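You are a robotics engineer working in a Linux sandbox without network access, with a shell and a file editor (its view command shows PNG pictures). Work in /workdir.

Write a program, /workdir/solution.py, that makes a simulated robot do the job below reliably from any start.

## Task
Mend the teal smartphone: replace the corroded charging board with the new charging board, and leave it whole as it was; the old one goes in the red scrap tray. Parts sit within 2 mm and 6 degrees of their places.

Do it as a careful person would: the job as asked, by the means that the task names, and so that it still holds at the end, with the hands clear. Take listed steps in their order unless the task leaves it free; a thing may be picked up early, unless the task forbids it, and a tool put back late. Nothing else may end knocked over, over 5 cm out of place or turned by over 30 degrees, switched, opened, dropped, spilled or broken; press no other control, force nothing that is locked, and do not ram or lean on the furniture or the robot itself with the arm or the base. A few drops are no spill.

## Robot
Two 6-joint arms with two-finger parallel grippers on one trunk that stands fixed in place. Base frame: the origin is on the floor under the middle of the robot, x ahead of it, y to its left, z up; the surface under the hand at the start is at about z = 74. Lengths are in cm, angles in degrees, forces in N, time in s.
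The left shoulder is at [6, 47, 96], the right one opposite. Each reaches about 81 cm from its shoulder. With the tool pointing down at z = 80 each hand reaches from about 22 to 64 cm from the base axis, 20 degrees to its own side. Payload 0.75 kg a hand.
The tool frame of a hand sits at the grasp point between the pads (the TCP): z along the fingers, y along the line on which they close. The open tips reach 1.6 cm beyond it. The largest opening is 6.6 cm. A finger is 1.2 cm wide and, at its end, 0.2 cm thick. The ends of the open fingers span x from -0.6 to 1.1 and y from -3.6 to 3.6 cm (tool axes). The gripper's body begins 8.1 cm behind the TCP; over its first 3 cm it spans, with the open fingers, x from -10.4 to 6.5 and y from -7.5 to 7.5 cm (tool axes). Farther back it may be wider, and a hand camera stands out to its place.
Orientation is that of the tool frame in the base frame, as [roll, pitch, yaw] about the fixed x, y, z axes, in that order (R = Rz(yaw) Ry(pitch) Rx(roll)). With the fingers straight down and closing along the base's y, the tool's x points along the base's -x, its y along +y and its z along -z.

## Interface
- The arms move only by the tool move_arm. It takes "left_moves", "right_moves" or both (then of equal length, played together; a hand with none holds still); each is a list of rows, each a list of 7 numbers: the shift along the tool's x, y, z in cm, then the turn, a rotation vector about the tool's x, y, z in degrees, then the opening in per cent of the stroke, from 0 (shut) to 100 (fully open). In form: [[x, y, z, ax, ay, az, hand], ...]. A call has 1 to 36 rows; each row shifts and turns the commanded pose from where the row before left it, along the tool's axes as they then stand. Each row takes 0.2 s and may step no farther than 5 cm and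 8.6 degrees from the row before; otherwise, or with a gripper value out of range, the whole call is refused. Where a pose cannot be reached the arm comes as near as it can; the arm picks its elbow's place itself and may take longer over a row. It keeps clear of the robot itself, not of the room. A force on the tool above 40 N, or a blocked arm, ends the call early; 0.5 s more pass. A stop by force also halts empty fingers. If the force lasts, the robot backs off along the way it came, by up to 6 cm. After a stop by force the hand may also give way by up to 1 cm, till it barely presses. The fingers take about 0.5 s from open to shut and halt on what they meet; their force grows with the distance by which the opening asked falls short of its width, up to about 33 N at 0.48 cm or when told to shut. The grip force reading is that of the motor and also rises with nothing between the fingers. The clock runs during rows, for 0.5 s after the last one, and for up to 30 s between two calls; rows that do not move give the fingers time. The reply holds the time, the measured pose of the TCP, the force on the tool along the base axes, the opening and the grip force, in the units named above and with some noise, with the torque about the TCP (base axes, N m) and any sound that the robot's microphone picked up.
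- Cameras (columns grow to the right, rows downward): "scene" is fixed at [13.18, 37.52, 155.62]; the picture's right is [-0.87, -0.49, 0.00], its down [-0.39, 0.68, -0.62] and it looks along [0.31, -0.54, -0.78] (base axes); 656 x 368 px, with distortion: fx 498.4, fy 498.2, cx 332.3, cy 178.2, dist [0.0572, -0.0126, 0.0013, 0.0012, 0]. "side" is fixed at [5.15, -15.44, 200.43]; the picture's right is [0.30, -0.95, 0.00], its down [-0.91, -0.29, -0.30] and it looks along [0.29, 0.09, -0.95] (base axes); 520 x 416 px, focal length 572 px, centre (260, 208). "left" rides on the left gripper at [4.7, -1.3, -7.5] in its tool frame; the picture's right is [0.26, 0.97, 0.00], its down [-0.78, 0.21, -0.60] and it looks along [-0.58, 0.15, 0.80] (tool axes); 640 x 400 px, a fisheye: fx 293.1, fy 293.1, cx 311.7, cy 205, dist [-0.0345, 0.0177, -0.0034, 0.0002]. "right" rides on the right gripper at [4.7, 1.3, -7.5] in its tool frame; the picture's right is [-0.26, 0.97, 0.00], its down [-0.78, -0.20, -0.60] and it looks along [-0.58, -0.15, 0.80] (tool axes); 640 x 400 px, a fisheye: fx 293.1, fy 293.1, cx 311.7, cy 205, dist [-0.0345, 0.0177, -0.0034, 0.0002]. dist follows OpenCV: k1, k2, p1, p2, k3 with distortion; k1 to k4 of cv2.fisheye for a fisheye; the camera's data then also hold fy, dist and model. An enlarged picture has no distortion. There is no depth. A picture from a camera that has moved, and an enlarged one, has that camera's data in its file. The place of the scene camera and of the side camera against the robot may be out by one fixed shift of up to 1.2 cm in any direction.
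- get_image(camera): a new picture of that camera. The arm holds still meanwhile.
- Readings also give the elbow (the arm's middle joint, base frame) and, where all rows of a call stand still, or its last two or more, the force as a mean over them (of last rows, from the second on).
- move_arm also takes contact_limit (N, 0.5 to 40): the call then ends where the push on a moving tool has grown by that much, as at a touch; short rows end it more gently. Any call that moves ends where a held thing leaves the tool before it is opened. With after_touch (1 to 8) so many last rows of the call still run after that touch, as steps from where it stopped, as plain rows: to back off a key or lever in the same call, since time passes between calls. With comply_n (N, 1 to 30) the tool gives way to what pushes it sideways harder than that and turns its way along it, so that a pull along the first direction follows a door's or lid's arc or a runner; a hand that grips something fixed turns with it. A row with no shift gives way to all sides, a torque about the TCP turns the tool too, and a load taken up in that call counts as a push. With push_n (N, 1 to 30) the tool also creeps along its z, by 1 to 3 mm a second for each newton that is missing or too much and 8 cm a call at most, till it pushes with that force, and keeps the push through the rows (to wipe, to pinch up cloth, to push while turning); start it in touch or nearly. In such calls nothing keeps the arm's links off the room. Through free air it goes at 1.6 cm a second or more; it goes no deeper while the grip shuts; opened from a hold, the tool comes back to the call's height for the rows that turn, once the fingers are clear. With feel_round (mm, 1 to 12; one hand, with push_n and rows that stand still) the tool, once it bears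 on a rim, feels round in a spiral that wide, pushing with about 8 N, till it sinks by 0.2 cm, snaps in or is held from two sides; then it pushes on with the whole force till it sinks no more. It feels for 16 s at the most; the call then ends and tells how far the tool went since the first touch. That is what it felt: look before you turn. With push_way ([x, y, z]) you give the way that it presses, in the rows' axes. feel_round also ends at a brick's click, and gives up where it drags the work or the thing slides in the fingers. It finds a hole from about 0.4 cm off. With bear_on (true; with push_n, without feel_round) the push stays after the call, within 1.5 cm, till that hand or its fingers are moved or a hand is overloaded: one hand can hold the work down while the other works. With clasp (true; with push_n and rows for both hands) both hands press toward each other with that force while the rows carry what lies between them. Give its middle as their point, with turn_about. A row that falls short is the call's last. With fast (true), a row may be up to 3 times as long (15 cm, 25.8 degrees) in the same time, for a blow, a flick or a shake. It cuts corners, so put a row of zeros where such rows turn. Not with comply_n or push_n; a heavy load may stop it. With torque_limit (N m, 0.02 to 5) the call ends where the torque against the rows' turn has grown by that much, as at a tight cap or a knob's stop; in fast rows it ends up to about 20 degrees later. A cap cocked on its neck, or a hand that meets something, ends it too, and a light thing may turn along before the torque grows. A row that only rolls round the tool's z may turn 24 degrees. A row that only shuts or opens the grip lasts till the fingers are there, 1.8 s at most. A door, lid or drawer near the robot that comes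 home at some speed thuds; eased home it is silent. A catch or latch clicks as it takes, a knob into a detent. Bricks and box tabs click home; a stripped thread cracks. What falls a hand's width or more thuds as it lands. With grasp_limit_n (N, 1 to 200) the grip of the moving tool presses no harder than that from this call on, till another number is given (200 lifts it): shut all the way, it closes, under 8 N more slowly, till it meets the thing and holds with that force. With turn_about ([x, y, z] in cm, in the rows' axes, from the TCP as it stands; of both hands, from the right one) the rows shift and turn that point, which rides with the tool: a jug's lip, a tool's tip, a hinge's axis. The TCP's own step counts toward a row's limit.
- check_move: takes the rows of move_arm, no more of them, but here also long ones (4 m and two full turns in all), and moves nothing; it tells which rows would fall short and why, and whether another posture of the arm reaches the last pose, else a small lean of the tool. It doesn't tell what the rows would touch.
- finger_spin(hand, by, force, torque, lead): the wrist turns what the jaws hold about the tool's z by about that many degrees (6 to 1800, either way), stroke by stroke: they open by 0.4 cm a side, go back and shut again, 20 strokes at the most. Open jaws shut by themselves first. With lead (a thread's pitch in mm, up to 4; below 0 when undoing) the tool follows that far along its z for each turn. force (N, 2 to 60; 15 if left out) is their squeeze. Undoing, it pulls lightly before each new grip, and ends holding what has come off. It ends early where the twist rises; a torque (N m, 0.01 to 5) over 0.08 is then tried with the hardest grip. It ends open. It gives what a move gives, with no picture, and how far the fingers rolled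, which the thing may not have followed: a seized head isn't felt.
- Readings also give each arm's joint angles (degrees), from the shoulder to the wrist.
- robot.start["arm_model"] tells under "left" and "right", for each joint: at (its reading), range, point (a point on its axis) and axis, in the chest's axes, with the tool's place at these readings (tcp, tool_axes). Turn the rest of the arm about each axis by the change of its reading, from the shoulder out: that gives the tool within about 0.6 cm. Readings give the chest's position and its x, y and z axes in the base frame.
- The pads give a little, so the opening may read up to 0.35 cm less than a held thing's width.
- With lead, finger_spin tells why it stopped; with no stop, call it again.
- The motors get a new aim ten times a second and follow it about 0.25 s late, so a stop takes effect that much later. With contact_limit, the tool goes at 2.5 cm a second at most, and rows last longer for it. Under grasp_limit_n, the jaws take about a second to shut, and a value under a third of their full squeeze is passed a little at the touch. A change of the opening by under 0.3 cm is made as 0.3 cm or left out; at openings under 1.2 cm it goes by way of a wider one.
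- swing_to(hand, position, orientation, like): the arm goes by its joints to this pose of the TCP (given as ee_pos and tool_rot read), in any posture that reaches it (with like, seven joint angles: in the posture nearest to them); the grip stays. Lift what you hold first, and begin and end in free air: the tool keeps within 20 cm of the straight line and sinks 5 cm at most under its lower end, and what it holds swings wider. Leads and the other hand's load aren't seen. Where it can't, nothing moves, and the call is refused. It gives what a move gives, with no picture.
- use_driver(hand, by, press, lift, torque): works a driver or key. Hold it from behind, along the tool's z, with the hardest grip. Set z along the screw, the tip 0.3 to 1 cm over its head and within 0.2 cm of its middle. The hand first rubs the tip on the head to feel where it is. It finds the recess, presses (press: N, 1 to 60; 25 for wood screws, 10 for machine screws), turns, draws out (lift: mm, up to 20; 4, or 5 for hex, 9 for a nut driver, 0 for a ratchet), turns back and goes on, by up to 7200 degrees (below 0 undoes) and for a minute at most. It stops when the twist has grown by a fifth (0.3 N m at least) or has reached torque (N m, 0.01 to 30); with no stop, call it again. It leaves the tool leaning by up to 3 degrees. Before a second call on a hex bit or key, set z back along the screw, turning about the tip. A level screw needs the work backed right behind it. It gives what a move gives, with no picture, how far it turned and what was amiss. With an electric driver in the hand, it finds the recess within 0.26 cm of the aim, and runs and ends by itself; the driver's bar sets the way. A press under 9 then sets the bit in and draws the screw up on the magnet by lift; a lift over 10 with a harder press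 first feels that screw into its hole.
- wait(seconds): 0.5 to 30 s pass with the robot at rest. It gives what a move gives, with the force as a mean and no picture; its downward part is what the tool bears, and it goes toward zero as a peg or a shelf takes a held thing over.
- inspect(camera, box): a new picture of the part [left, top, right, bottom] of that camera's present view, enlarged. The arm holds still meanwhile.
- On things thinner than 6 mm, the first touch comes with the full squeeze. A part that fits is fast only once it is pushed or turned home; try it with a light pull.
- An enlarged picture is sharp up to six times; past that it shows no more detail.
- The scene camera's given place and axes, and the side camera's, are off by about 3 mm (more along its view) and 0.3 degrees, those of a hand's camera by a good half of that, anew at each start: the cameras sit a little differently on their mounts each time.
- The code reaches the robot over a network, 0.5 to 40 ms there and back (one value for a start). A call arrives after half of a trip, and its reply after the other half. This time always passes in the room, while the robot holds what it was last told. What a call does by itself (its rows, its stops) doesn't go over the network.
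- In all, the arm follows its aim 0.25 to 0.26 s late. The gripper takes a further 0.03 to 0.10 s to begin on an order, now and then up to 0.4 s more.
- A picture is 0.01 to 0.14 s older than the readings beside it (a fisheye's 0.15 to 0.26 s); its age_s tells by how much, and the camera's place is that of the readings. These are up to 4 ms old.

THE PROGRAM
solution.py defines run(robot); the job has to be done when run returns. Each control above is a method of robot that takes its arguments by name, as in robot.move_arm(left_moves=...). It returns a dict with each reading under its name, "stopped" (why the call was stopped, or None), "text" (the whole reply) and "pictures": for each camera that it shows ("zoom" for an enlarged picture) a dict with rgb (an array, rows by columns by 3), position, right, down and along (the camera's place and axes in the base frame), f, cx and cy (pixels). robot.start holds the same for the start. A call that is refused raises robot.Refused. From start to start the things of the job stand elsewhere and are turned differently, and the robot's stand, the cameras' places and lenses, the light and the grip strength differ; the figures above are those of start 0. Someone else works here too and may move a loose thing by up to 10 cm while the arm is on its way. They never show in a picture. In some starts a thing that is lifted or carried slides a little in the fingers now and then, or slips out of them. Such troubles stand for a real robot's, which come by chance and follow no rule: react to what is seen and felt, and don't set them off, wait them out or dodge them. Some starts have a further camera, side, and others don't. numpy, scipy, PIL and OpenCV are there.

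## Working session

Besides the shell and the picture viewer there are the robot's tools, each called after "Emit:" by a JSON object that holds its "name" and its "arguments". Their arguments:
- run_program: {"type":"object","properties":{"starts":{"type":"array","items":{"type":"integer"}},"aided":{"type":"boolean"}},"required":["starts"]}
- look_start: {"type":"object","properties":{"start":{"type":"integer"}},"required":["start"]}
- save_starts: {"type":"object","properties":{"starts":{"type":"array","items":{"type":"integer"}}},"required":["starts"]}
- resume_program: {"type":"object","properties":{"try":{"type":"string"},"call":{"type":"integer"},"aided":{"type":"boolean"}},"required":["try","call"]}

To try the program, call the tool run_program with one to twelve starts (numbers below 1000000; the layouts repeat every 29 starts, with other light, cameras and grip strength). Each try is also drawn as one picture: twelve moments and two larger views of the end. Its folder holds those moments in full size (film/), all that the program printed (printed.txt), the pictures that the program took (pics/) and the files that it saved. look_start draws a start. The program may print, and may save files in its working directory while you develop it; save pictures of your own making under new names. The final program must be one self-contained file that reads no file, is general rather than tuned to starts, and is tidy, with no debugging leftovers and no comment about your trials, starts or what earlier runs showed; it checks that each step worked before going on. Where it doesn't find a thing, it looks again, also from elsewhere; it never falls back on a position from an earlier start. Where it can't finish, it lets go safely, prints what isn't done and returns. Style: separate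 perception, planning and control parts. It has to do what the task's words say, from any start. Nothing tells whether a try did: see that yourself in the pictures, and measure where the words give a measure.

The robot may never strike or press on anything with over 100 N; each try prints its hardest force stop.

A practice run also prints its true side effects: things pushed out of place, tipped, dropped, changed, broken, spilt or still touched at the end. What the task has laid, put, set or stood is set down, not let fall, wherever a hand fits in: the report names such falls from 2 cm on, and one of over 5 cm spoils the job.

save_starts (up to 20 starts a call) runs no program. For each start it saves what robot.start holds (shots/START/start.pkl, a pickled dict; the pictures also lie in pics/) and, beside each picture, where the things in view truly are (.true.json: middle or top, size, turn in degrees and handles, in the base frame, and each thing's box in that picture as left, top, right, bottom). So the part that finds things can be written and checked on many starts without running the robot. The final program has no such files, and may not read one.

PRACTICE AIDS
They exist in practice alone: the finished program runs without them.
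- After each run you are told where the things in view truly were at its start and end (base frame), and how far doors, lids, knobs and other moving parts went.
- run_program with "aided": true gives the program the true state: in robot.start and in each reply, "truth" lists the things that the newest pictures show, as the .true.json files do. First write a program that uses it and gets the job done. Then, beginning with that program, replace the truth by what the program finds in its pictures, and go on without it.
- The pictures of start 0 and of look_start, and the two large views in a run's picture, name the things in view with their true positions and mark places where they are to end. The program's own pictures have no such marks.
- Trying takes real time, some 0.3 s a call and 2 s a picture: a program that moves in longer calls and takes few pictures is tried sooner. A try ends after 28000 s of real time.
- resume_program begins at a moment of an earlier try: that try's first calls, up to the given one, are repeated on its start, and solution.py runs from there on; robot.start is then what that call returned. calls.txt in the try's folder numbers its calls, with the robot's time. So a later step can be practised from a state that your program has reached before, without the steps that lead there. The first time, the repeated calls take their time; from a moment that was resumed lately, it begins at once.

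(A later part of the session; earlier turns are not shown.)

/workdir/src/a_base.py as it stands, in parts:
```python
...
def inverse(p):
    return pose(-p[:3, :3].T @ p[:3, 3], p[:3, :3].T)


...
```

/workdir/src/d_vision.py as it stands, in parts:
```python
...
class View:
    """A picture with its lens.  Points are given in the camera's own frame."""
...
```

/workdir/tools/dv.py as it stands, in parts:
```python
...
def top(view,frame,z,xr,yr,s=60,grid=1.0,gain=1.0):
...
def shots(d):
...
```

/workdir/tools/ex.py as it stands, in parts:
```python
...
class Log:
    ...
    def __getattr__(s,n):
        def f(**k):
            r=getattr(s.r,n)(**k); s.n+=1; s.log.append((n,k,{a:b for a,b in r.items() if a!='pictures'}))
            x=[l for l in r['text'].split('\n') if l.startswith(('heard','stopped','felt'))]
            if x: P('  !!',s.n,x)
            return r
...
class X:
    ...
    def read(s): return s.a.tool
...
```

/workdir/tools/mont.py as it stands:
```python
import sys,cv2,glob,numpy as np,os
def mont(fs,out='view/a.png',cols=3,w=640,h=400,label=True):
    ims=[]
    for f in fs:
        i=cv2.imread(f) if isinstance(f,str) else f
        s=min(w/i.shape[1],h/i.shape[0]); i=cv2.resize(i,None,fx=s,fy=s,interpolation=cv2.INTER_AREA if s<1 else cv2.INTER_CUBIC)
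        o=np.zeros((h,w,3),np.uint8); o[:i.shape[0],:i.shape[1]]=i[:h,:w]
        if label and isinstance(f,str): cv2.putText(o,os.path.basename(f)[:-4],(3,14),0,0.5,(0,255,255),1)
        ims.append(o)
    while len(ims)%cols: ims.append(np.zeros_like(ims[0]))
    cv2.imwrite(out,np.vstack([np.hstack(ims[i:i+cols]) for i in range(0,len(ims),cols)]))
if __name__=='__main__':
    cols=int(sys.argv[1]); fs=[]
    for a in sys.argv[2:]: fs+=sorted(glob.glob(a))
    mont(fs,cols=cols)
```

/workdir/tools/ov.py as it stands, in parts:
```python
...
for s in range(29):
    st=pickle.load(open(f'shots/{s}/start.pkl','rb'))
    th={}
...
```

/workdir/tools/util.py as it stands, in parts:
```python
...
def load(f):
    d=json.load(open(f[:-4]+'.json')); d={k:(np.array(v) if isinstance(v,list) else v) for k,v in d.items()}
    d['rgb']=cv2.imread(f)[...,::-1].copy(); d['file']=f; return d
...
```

```bash
cd /workdir && cat runs/018_start8/out.txt | tail -90; cat tools/util.py; cat > /tmp/v1.py <<'E'
exec(open('tools/dv.py').read())
S=shots('runs/018_start8')
for i,s in enumerate(S): print(i,os.path.basename(s['file']),'frame' in s)
E
python3 /tmp/v1.py
```

```text
186 look 0.9 900 change [-0.04  0.04 -0.22 -0.86 -0.04 -0.47]
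189 look 0.91 863 change [-0.07  0.12 -0.02 -0.05  0.08  0.14]
192 settle 2 tip [ 2.72 -0.77  1.16] rot [-0.2  0.   0.1] err [0.07 0.03 0.06] off [-0.6  0.7] F [8.5 7.5 0.9] gap 2.21
194 look 0.9 851 change [-0.02 -0.    0.04  0.05 -0.04 -0.05]
197 settle 2 tip [ 2.68 -0.79  0.56] rot [ 0.   0.1 -0.1] err [0.03 0.01 0.06] off [-0.2  0.8] F [10.9  7.5  6.1] gap 2.18
198 look 0.89 832 change [-0.03  0.02 -0.01  0.09  0.04 -0.05]
198 down tip [ 2.65 -0.77  0.55] rot [ 0.1  0.1 -0.1] err [0.   0.03 0.05] off [-0.2  0.8] F [10.9  7.5  6.1] gap 2.18
199 grip tip [ 2.7  -0.74  0.5 ] rot [ 0.3 -0.1 -0.2] err [0.05 0.06 0.  ] off [-0.2  0.6] F [13.2  9.   5.5] gap 1.28
201 lift tip [ 2.69 -0.77  0.53] rot [ 0.2 -0.1 -0.3] err None off [-1.9  0.6] F [22.5 15.1 -5.2] gap 1.28
202 lift tip [ 2.68 -0.8   0.57] rot [ 0.2 -0.1 -0.4] err None off [-2.2  0.4] F [ 7.2  5.7 -8.6] gap 1.28
  !! 203 ['heard: pop']
203 lift tip [ 2.58 -1.06  1.93] rot [-0.1  0.5 -0.3] err None off [-2.5  0.5] F [-3.6 -2.1 -8.8] gap 1.28
   T new charging board [-5.8 12.5 -0.1] [5.0, 1.8, 0.5] -90.0 0 [-0.3  0.2]
   T smartphone frame [0.  0.  0.6] [5.8, 12.6, 1.1] -90.0 0 [0.  1.1]
   T amber link cable [-1.  -1.1  2. ] [1.4, 7.9, 0.5] -90.0 1 [1.7 2.3]
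   T teal back cover [-16.7 -12.4  -0.9] [5.8, 12.6, 1.0] -89.0 0 [-1.4 -0.5]
210 set tip [-11.88   6.87  -1.54] rot [ 0.2 -0.6 -0.1] err None off [0.4 0.7] F [4.6 3.7 5.5] gap 1.28
   T new charging board [-5.8 12.5 -0.1] [5.0, 1.8, 0.5] -90.0 0 [-0.3  0.2]
   T square loudspeaker [-13.1   1.8  -1. ] [1.5, 1.4, 0.7] -89.0 0 [-1.4 -0.7]
   T smartphone frame [0.  0.  0.6] [5.8, 12.6, 1.1] -90.0 0 [0.  1.1]
   T amber link cable [-15.7   6.6  -1.2] [1.4, 7.9, 0.5] -89.0 0 [-1.4 -0.9]
   T teal back cover [-16.7 -12.4  -0.9] [5.8, 12.6, 1.0] -89.0 0 [-1.4 -0.5]
KEEP cable call 213
216 look 0.86 900 change [ 0.1  -0.34  0.04 -0.64 -0.12 -0.15]
220 look 0.88 900 change [-0.04  0.09  0.04  0.23  0.31  0.36]
224 look 0.76 900 change [ 0.12 -0.12  0.    1.06 -0.2  -0.23]
228 look 0.83 900 change [-0.01  0.12  0.13  0.08 -0.06  0.44]
   T new charging board [-5.8 12.5 -0.1] [5.0, 1.8, 0.5] -90.0 0 [-0.3  0.2]
   T smartphone frame [0.  0.  0.6] [5.8, 12.6, 1.1] -90.0 0 [0.  1.1]
   T teal back cover [-16.7 -12.4  -0.9] [5.8, 12.6, 1.0] -89.0 0 [-1.4 -0.5]
232 look 0.72 627 change [-0.02 -0.12 -0.09 -0.32  0.14  0.  ]
235 look 0.75 638 change [-0.07  0.11  0.02 -0.19  0.09  0.05]
238 settle 2 tip [-5.26 -2.01  1.03] rot [-0.2 -0.1  0.1] err [-0.01 -0.01 -0.07] off [-0.5  0.2] F [ 6.8  7.1 -0.7] gap 1.5
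240 look 0.75 642 change [-0.02  0.01 -0.01  0.05  0.07  0.04]
243 settle 2 tip [-5.19 -1.97  0.58] rot [ 0.4 -0.1 -0.1] err [0.06 0.03 0.08] off [0.5 0.1] F [-4.4 -4.7  2.8] gap 1.5
244 look 0.73 642 change [ 0.01  0.01 -0.03 -0.04  0.03  0.01]
244 down tip [-5.18 -1.97  0.55] rot [ 0.4 -0.1 -0.1] err [0.07 0.03 0.05] off [0.5 0.1] F [-4.4 -4.7  2.8] gap 1.5
245 grip tip [-5.19 -1.96  0.54] rot [ 0.4 -0.1  0.1] err [0.06 0.04 0.04] off [0.5 0.1] F [-2.8 -3.5  4.4] gap 0.64
247 lift tip [-5.26 -2.01  0.64] rot [ 0.2  0.2 -0.1] err None off [-1.9  0.2] F [-2.3 -2.9 -9. ] gap 0.64
248 lift tip [-5.27 -1.93  1.05] rot [ 0.4  0.2 -0. ] err None off [-1.7  0.1] F [12.   9.8 -7.7] gap 0.64
249 lift tip [-5.54 -2.02  2.75] rot [-0.   0.8  0.1] err None off [-1.9 -0.2] F [-2.7 -2.8 -7.6] gap 0.64
   T new charging board [-5.8 12.5 -0.1] [5.0, 1.8, 0.5] -90.0 0 [-0.3  0.2]
   T smartphone frame [0.  0.  0.6] [5.8, 12.6, 1.1] -90.0 0 [0.  1.1]
   T teal back cover [-16.7 -12.4  -0.9] [5.8, 12.6, 1.0] -89.0 0 [-1.4 -0.5]
   T corroded charging board [-5.3 -0.1  2.8] [5.0, 1.8, 0.5] -90.0 1 [2.5 3. ]
255 set tip [-11.86  -7.99  -1.08] rot [ 0.4 -0.5  0. ] err None off [1.2 0.8] F [ 1.3 -0.7 19.1] gap 0.64
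   T new charging board [-5.8 12.5 -0.1] [5.0, 1.8, 0.5] -90.0 0 [-0.3  0.2]
   T smartphone frame [0.  0.  0.6] [5.8, 12.6, 1.1] -90.0 0 [0.  1.1]
   T connector guard [-12.5  -2.2  -1.2] [2.0, 1.7, 0.4] -94.0 0 [-1.4 -1. ]
   T teal back cover [-16.8 -12.5  -0.9] [5.8, 12.6, 1.0] -90.0 0 [-1.4 -0.5]
   T corroded charging board [-11.6  -5.7  -1. ] [5.0, 1.8, 0.5] -91.0 5 [-1.4 -0.6]
KEEP board call 258
261 look 0.89 900 change [-0.07 -0.18 -0.03 -0.94 -0.29 -0.63]
265 look 0.9 900 change [0.04 0.09 0.03 0.27 0.21 0.32]
269 look 0.77 900 change [ 0.12 -0.1   0.02  1.13 -0.24 -0.09]
273 look 0.85 900 change [-0.02  0.12  0.12  0.06 -0.04  0.29]
   T new charging board [-5.8 12.5 -0.1] [5.0, 1.8, 0.5] -90.0 0 [-0.3  0.2]
   T smartphone frame [0.  0.  0.6] [5.8, 12.6, 1.1] -90.0 0 [0.  1.1]
   T teal back cover [-16.8 -12.5  -0.9] [5.8, 12.6, 1.0] -90.0 0 [-1.4 -0.5]
KEEP h call 294
import sys,glob,json,os; sys.path.insert(0,'/workdir/tools')
import numpy as np,cv2,pickle
from lib1 import project,rv,logR,rpy
from mont import mont
np.set_printoptions(precision=3,suppress=True,linewidth=200)
def load(f):
    d=json.load(open(f[:-4]+'.json')); d={k:(np.array(v) if isinstance(v,list) else v) for k,v in d.items()}
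    d['rgb']=cv2.imread(f)[...,::-1].copy(); d['file']=f; return d
def last(): return sorted(glob.glob('/workdir/runs/*'))[-1]
def rect(pic,c,z,xr,yr,s=60,grid=1.0,gain=1.0,T=None):
    """top view; x (phone long axis) to the right, y up"""
    xs=np.arange(xr[0],xr[1],1/s);ys=np.arange(yr[1],yr[0],-1/s)
    X,Y=np.meshgrid(xs,ys);P=np.c_[X.ravel()+c[0],Y.ravel()+c[1],np.full(X.size,z)]
    if T is not None: P=P@T[:3,:3].T+T[:3,3]
    u=project(pic,P).astype(np.float32).reshape(*X.shape,2)
    im=cv2.remap(pic['rgb'],u[...,0],u[...,1],cv2.INTER_CUBIC)[...,::-1].copy()
    if gain!=1: im=(255*(im/255.)**(1/gain)).astype(np.uint8)
    if grid:
        o=im.copy()
        for x in np.arange(np.ceil(xr[0]/grid)*grid,xr[1],grid):
            k=int(round((x-xr[0])*s)); cv2.line(o,(k,0),(k,im.shape[0]),(0,255,255),1)
        for y in np.arange(np.ceil(yr[0]/grid)*grid,yr[1],grid):
            k=int(round((yr[1]-y)*s)); cv2.line(o,(0,k),(im.shape[1],k),(0,255,255),1)
        im=cv2.addWeighted(im,0.75,o,0.25,0)
        for x in np.arange(np.ceil(xr[0]/grid)*grid,xr[1],grid): cv2.putText(im,f'{x:.3g}' if abs(x)>1e-6 else '0',(int(round((x-xr[0])*s))+1,10),0,0.38,(0,255,255))
        for y in np.arange(np.ceil(yr[0]/grid)*grid,yr[1],grid): cv2.putText(im,f'{y:.3g}' if abs(y)>1e-6 else '0',(0,int(round((yr[1]-y)*s))-2),0,0.38,(0,255,255))
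    return im
0 212_zoom.png True
1 215_zoom.png True
2 220_zoom.png True
3 225_zoom.png True
4 227_zoom.png False
5 231_zoom.png False
6 232_zoom.png False
7 241_zoom.png False
8 244_zoom.png True
9 245_zoom.png True
10 246_zoom.png True
11 249_zoom.png True
12 250_zoom.png True
13 251_zoom.png True
14 253_zoom.png True
15 254_zoom.png True
16 255_zoom.png True
17 257_zoom.png True
18 258_zoom.png True
19 259_zoom.png True
20 261_zoom.png True
21 265_zoom.png True
22 270_zoom.png True
23 274_zoom.png True
24 276_zoom.png False
25 281_zoom.png False
26 289_zoom.png False
27 293_zoom.png True
28 294_zoom.png True
29 295_zoom.png True
30 297_zoom.png True
31 298_zoom.png True
32 299_zoom.png True
33 301_zoom.png True
34 302_zoom.png True
35 303_zoom.png True
36 305_zoom.png True
37 306_zoom.png True
38 307_zoom.png True
39 309_zoom.png True
40 310_zoom.png True
41 313_zoom.png True
42 314_zoom.png True
43 316_zoom.png True
44 317_zoom.png True
45 319_zoom.png True
46 320_zoom.png True
47 323_zoom.png True
48 326_zoom.png True
49 328_zoom.png True
```

```bash
cd /workdir && cat tools/mont.py; cat > /tmp/v1.py <<'E'
exec(open('tools/dv.py').read())
S=shots('runs/018_start8')
ims=[ (255*(cv2.imread(S[i]['file'])/255.)**(1/1.5)).astype(np.uint8) for i in (9,12,15,18,10,13)]
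mont(ims,cols=3,w=640,h=640)
os.system('cp view/a.png view/b.png')
ims=[ (255*(cv2.imread(S[i]['file'])/255.)**(1/1.5)).astype(np.uint8) for i in (40,42,44,46,39,41)]
mont(ims,cols=3,w=640,h=640)
E
python3 /tmp/v1.py
```

```text
import sys,cv2,glob,numpy as np,os
def mont(fs,out='view/a.png',cols=3,w=640,h=400,label=True):
    ims=[]
    for f in fs:
        i=cv2.imread(f) if isinstance(f,str) else f
        s=min(w/i.shape[1],h/i.shape[0]); i=cv2.resize(i,None,fx=s,fy=s,interpolation=cv2.INTER_AREA if s<1 else cv2.INTER_CUBIC)
        o=np.zeros((h,w,3),np.uint8); o[:i.shape[0],:i.shape[1]]=i[:h,:w]
        if label and isinstance(f,str): cv2.putText(o,os.path.basename(f)[:-4],(3,14),0,0.5,(0,255,255),1)
        ims.append(o)
    while len(ims)%cols: ims.append(np.zeros_like(ims[0]))
    cv2.imwrite(out,np.vstack([np.hstack(ims[i:i+cols]) for i in range(0,len(ims),cols)]))
if __name__=='__main__':
    cols=int(sys.argv[1]); fs=[]
    for a in sys.argv[2:]: fs+=sorted(glob.glob(a))
    mont(fs,cols=cols)
```

View /workdir/view/b.png

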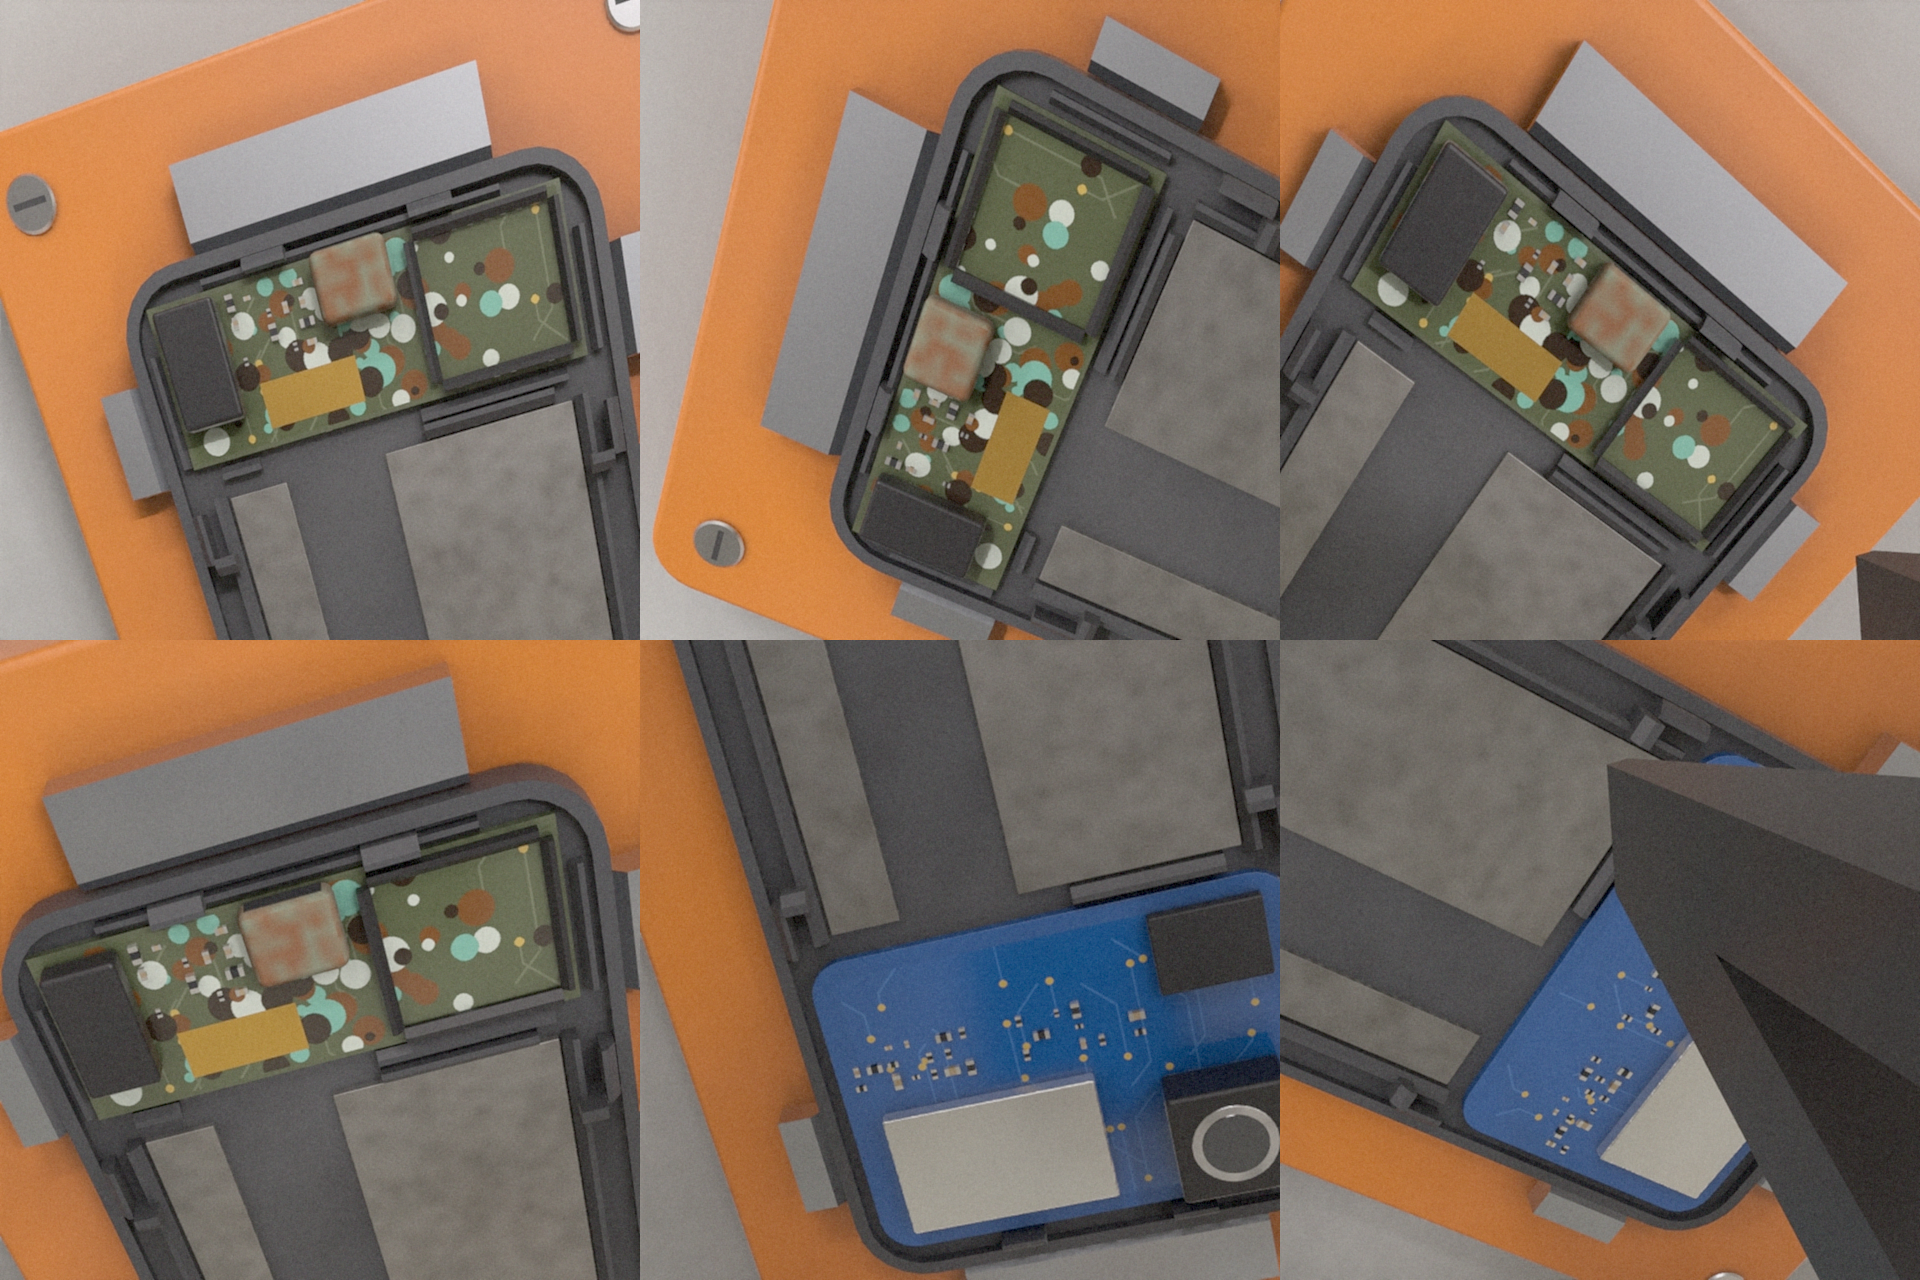

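View /workdir/view/a.png

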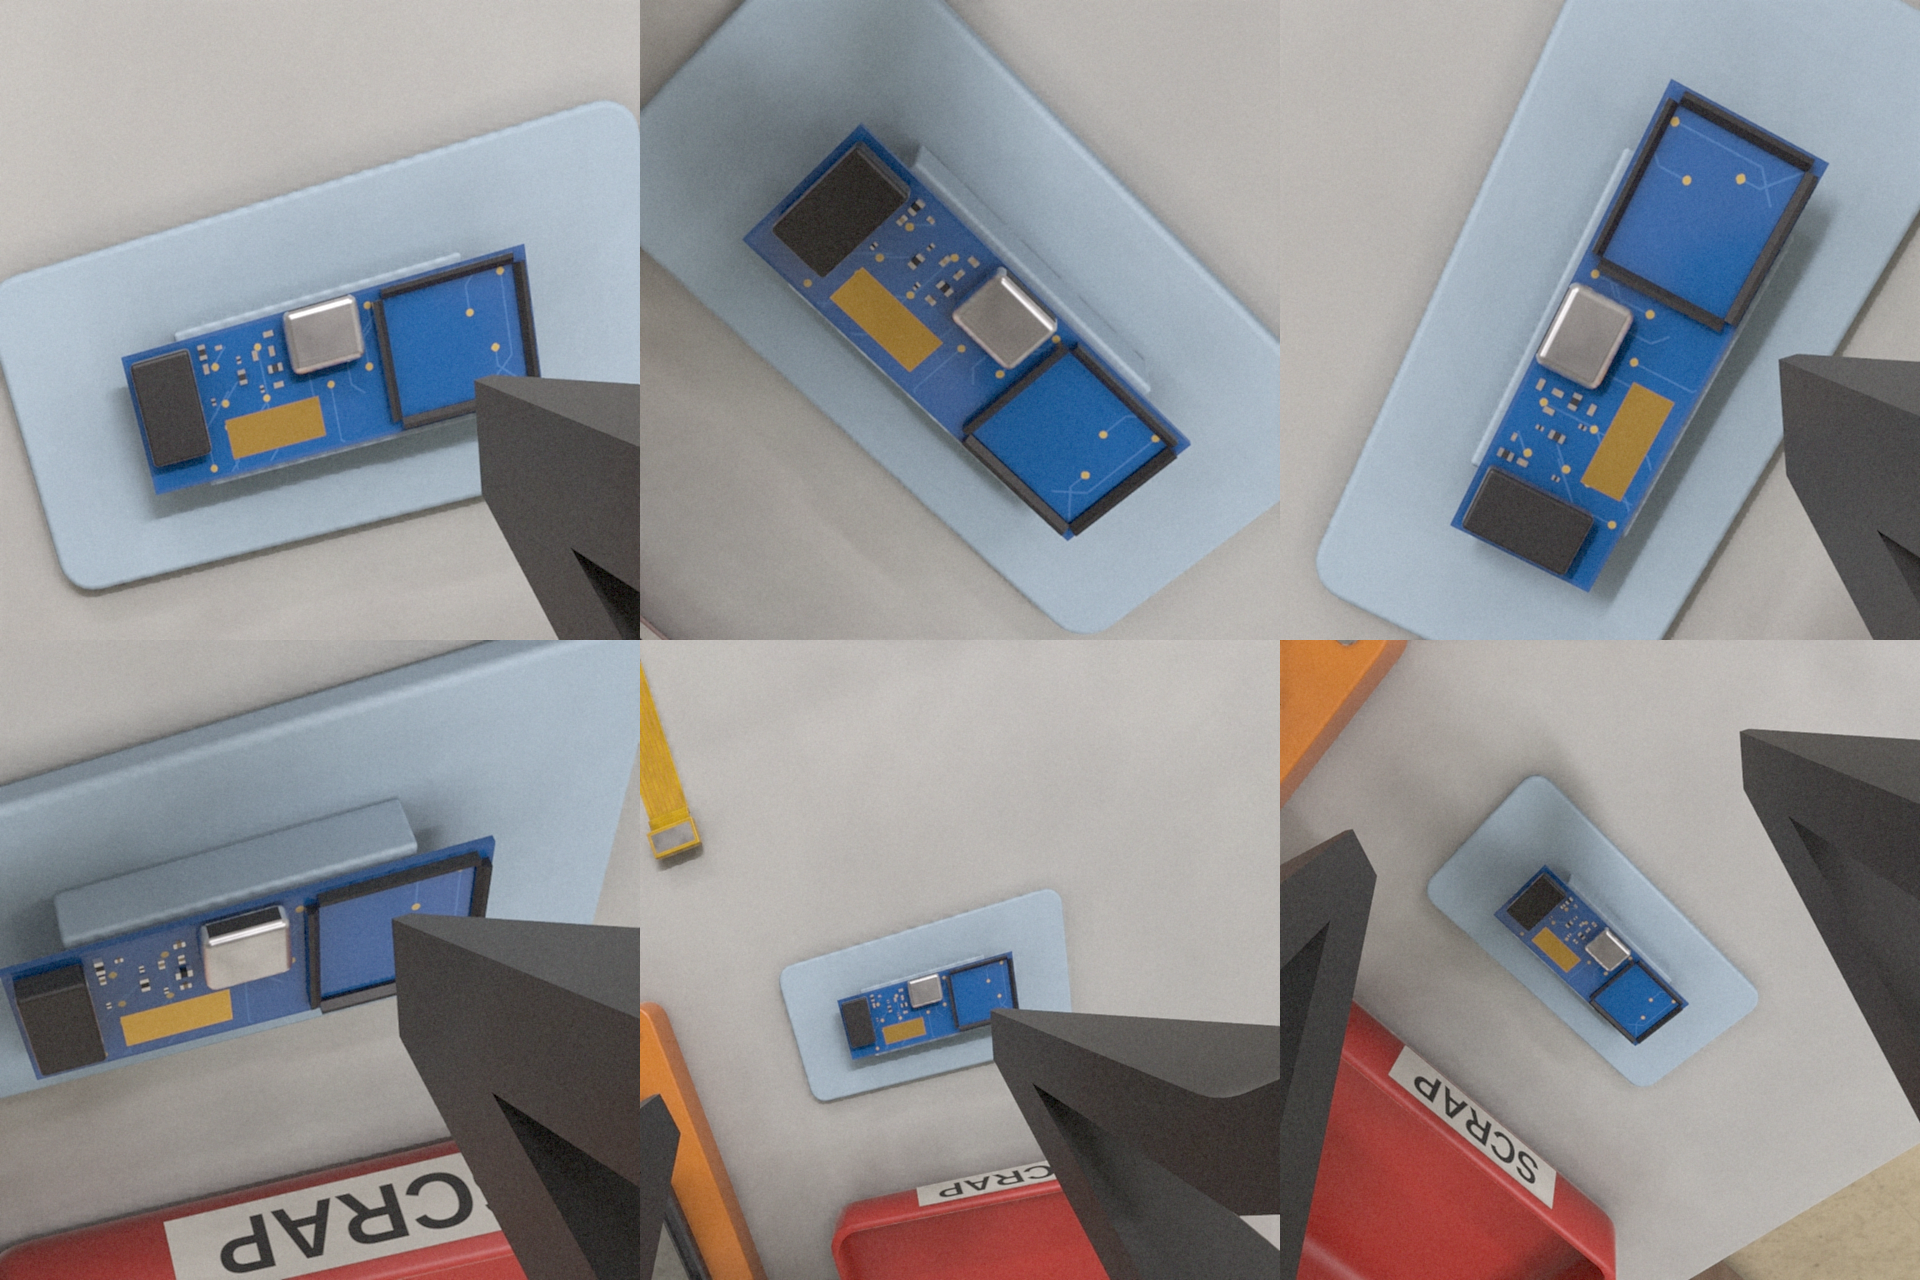

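```bash
cd /workdir && cat > /tmp/v1.py <<'E'
exec(open('tools/dv.py').read())
S=shots('runs/018_start8')
ims=[ (255*(cv2.imread(S[i]['file'])/255.)**(1/1.7)).astype(np.uint8) for i in (28,31,37,47,48,49)]
mont(ims,cols=3,w=640,h=640)
E
python3 /tmp/v1.py
```

```text
(no output)
```

View /workdir/view/a.png

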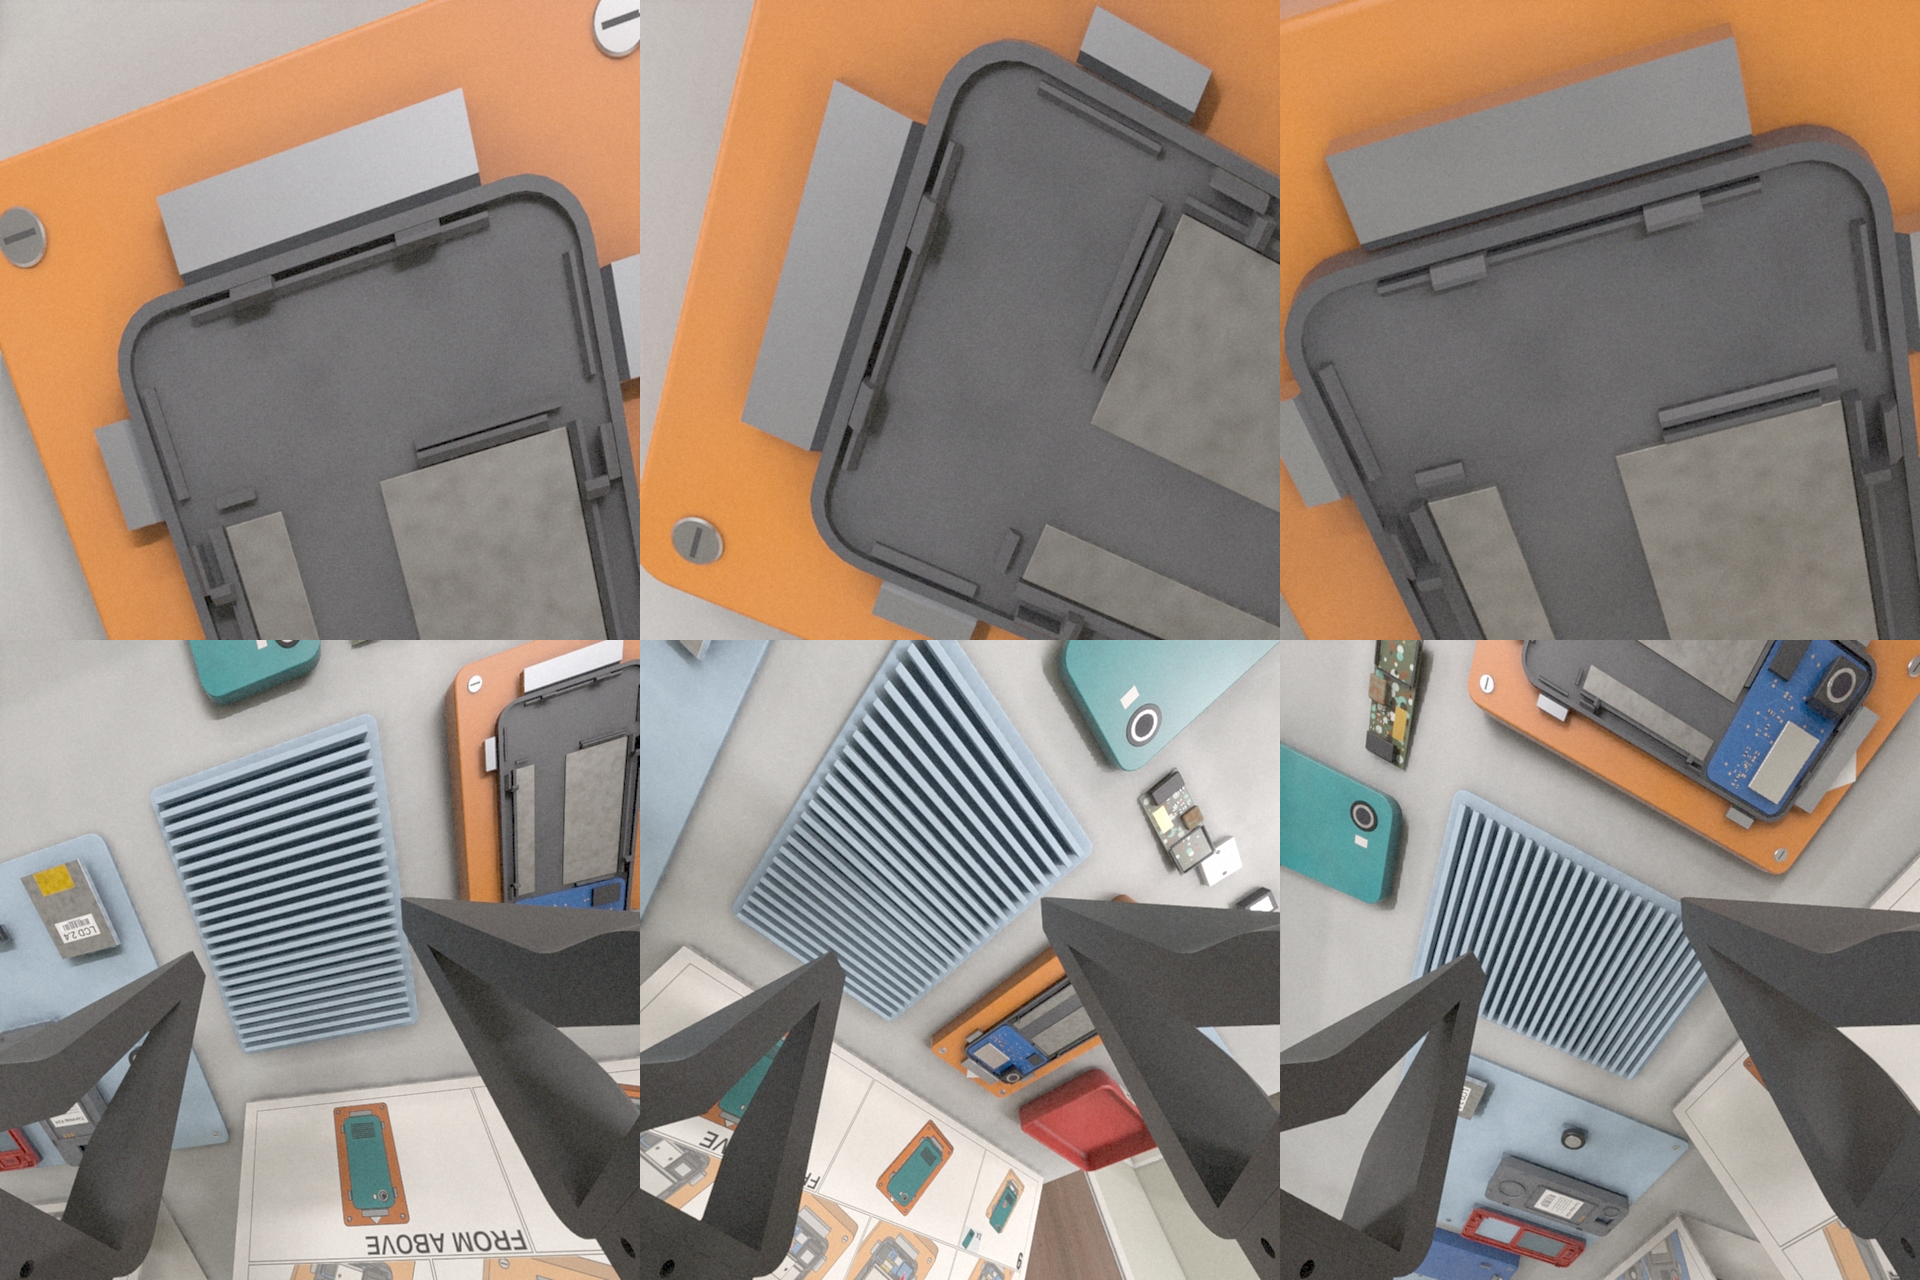

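```bash
cd /workdir && ls shots/0 shots/0/pics && cat > /tmp/v2.py <<'E'
exec(open('tools/dv.py').read())
ims=[]
for s in range(29):
    st=pickle.load(open(f'shots/{s}/start.pkl','rb'))
    v=View(st['pictures']['scene'])
    im=top(v,inverse(v.pose),74,(10,80),(-50,45),s=4.5,grid=10)
    cv2.putText(im,str(s),(280,30),0,0.8,(0,0,255),2)
    ims.append(im)
mont(ims[:18],cols=6,w=315,h=428);os.system('cp view/a.png view/b.png');mont(ims[18:],cols=6,w=315,h=428)
E
python3 /tmp/v2.py
```

```text
shots/0:
pics
start.pkl

shots/0/pics:
000_left.json
000_left.png
000_left.true.json
000_right.json
000_right.png
000_right.true.json
000_scene.json
000_scene.png
000_scene.true.json
000_side.json
000_side.png
000_side.true.json
```

View /workdir/view/b.png

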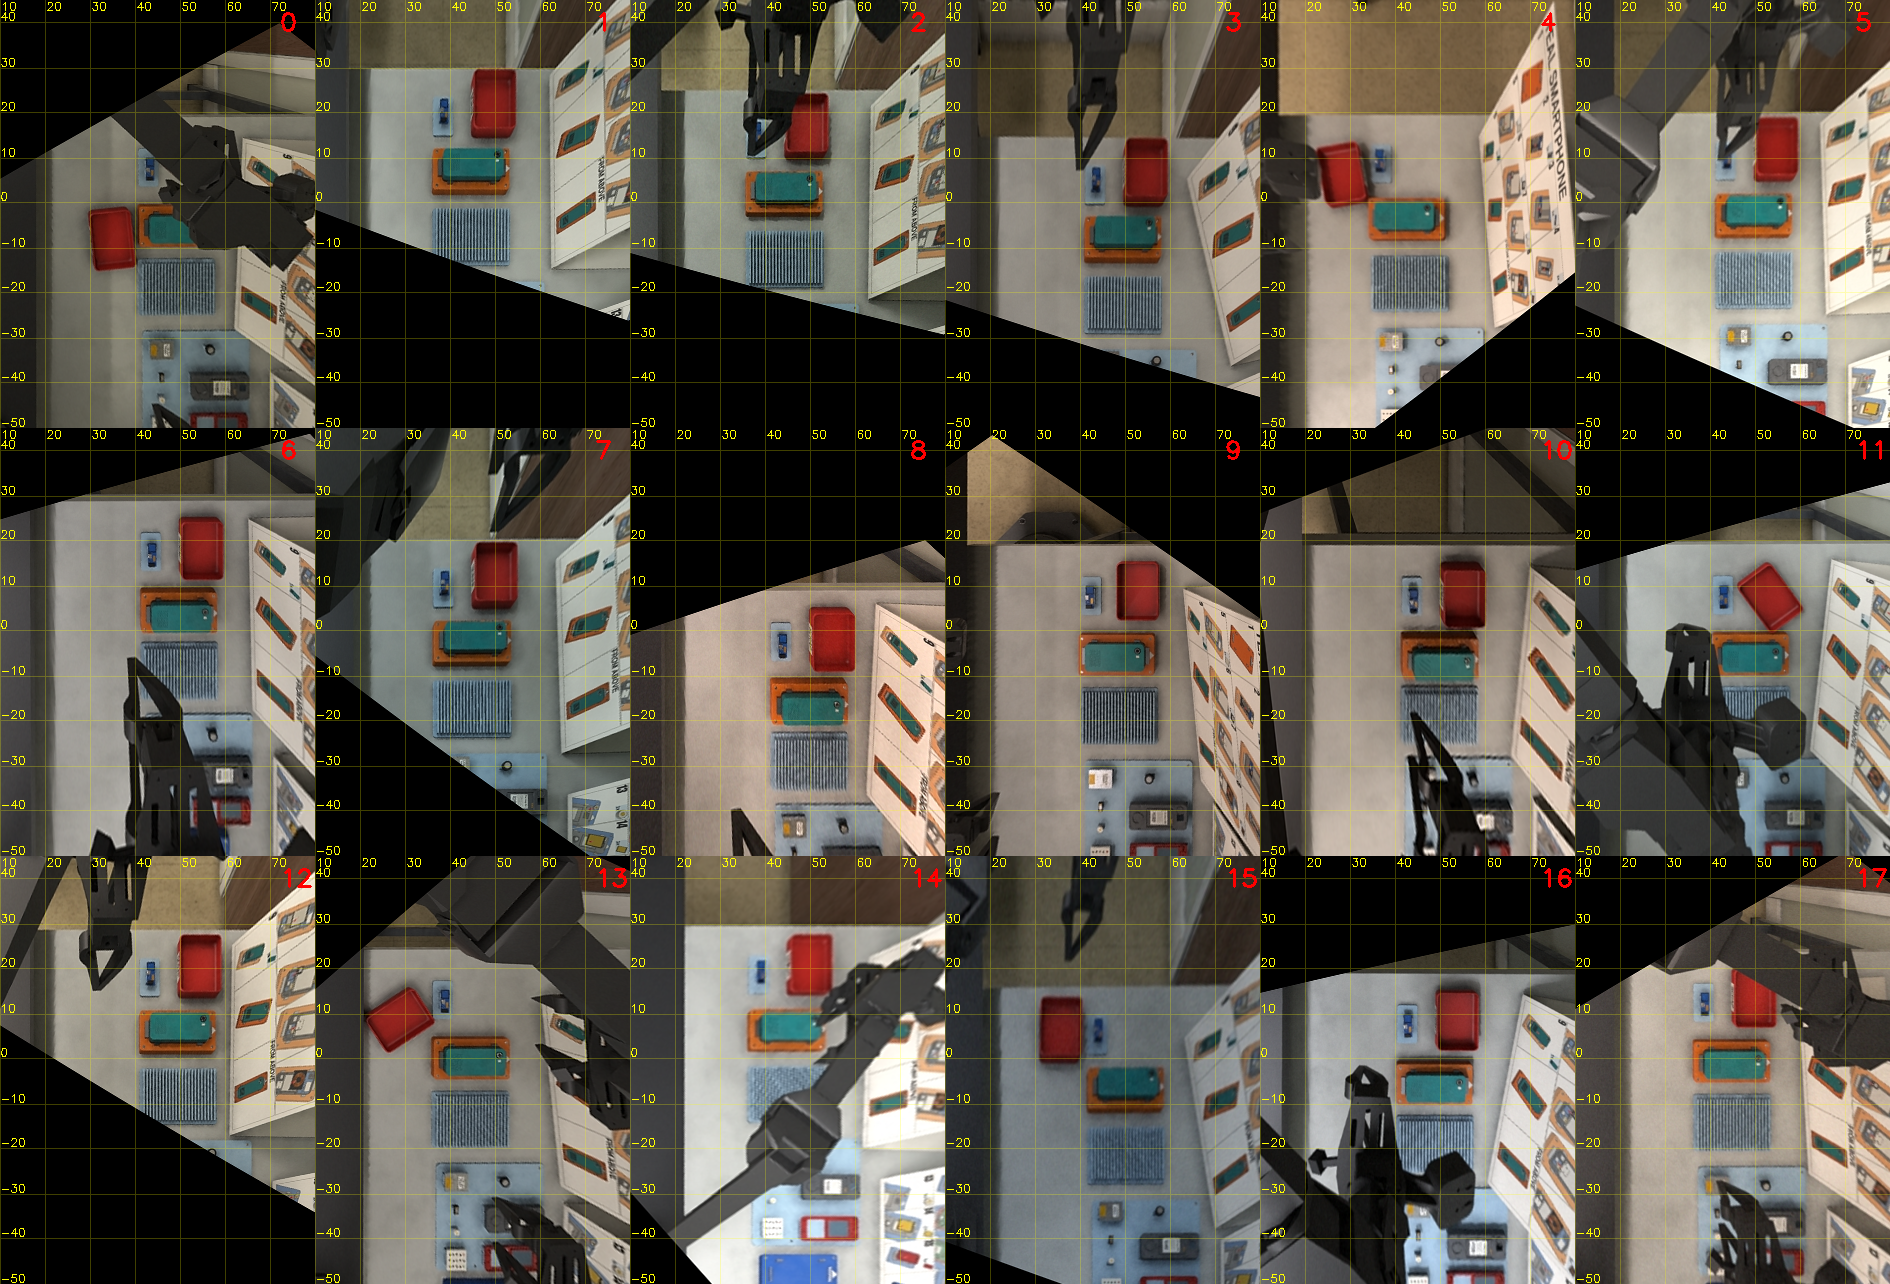

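View /workdir/view/a.png

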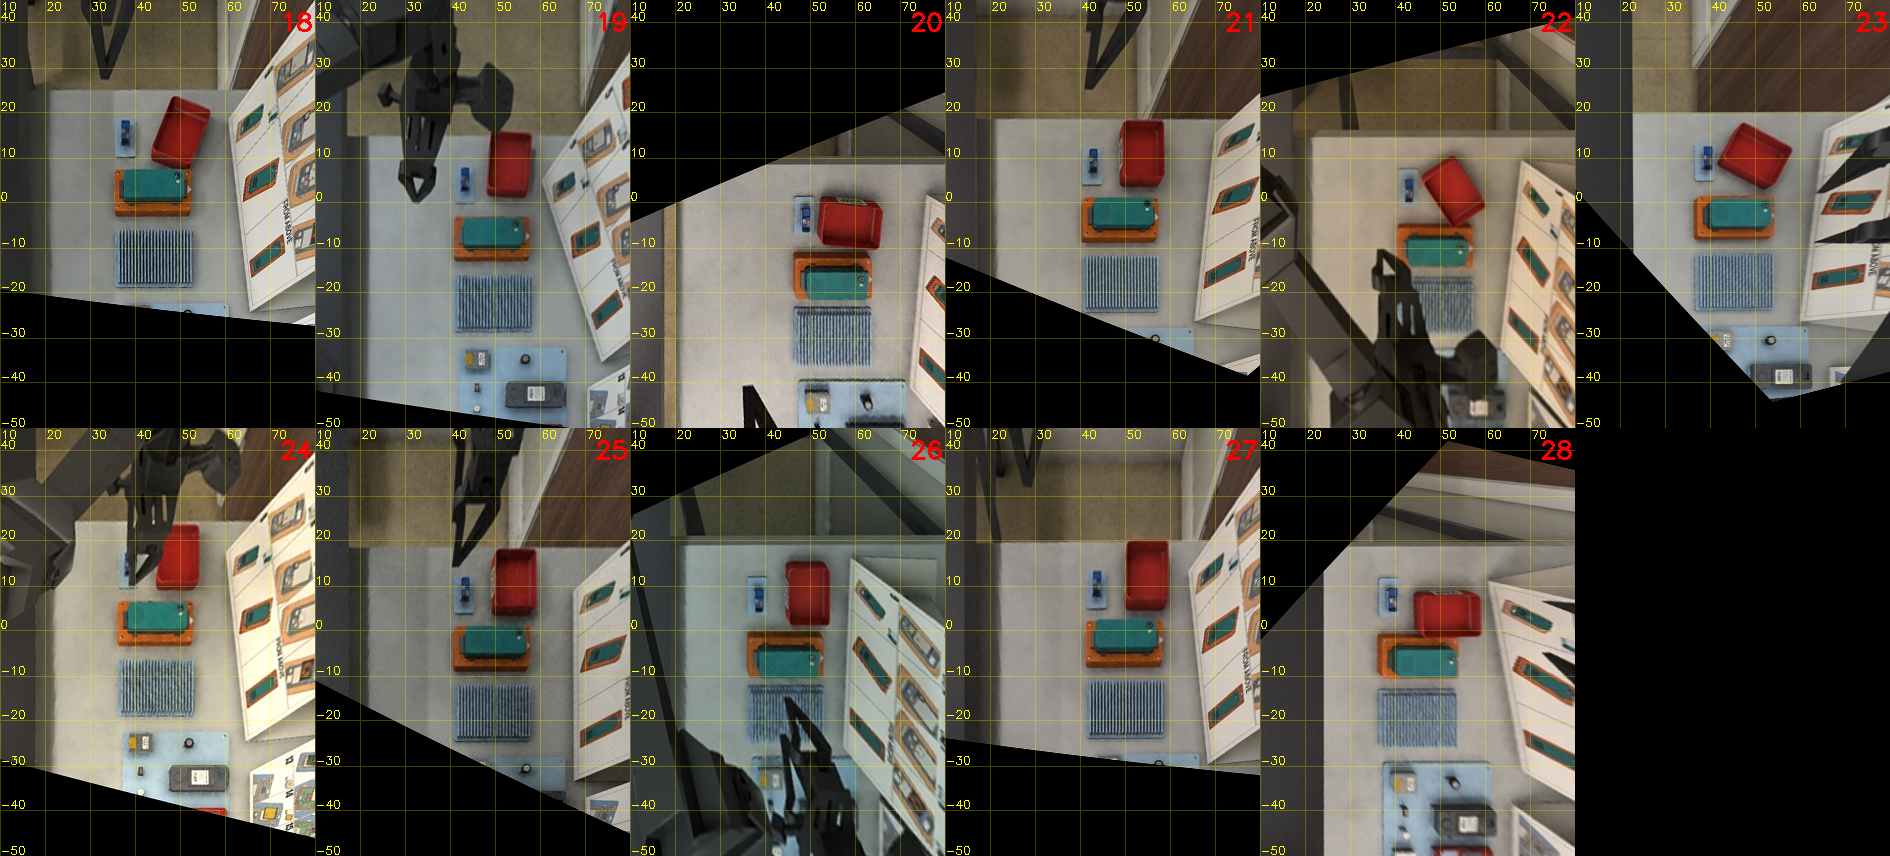

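```bash
cd /workdir && cat > /tmp/v3.py <<'E'
exec(open('tools/dv.py').read())
S=shots('runs/018_start8')
ims=[]
for i in (9,12,15): 
    ims.append(top(View(load(S[i]['file'])),S[i]['frame'],0.45,(-6.6,-3.4),(-3,3),s=150,grid=0.5,gain=1.6))
i=28;ims.append(top(View(load(S[i]['file'])),S[i]['frame'],0.3,(-6.6,-3.4),(-3,3),s=150,grid=0.5,gain=2.0))
mont(ims,cols=4,w=480,h=900)
E
python3 /tmp/v3.py
```

```text
(no output)
```

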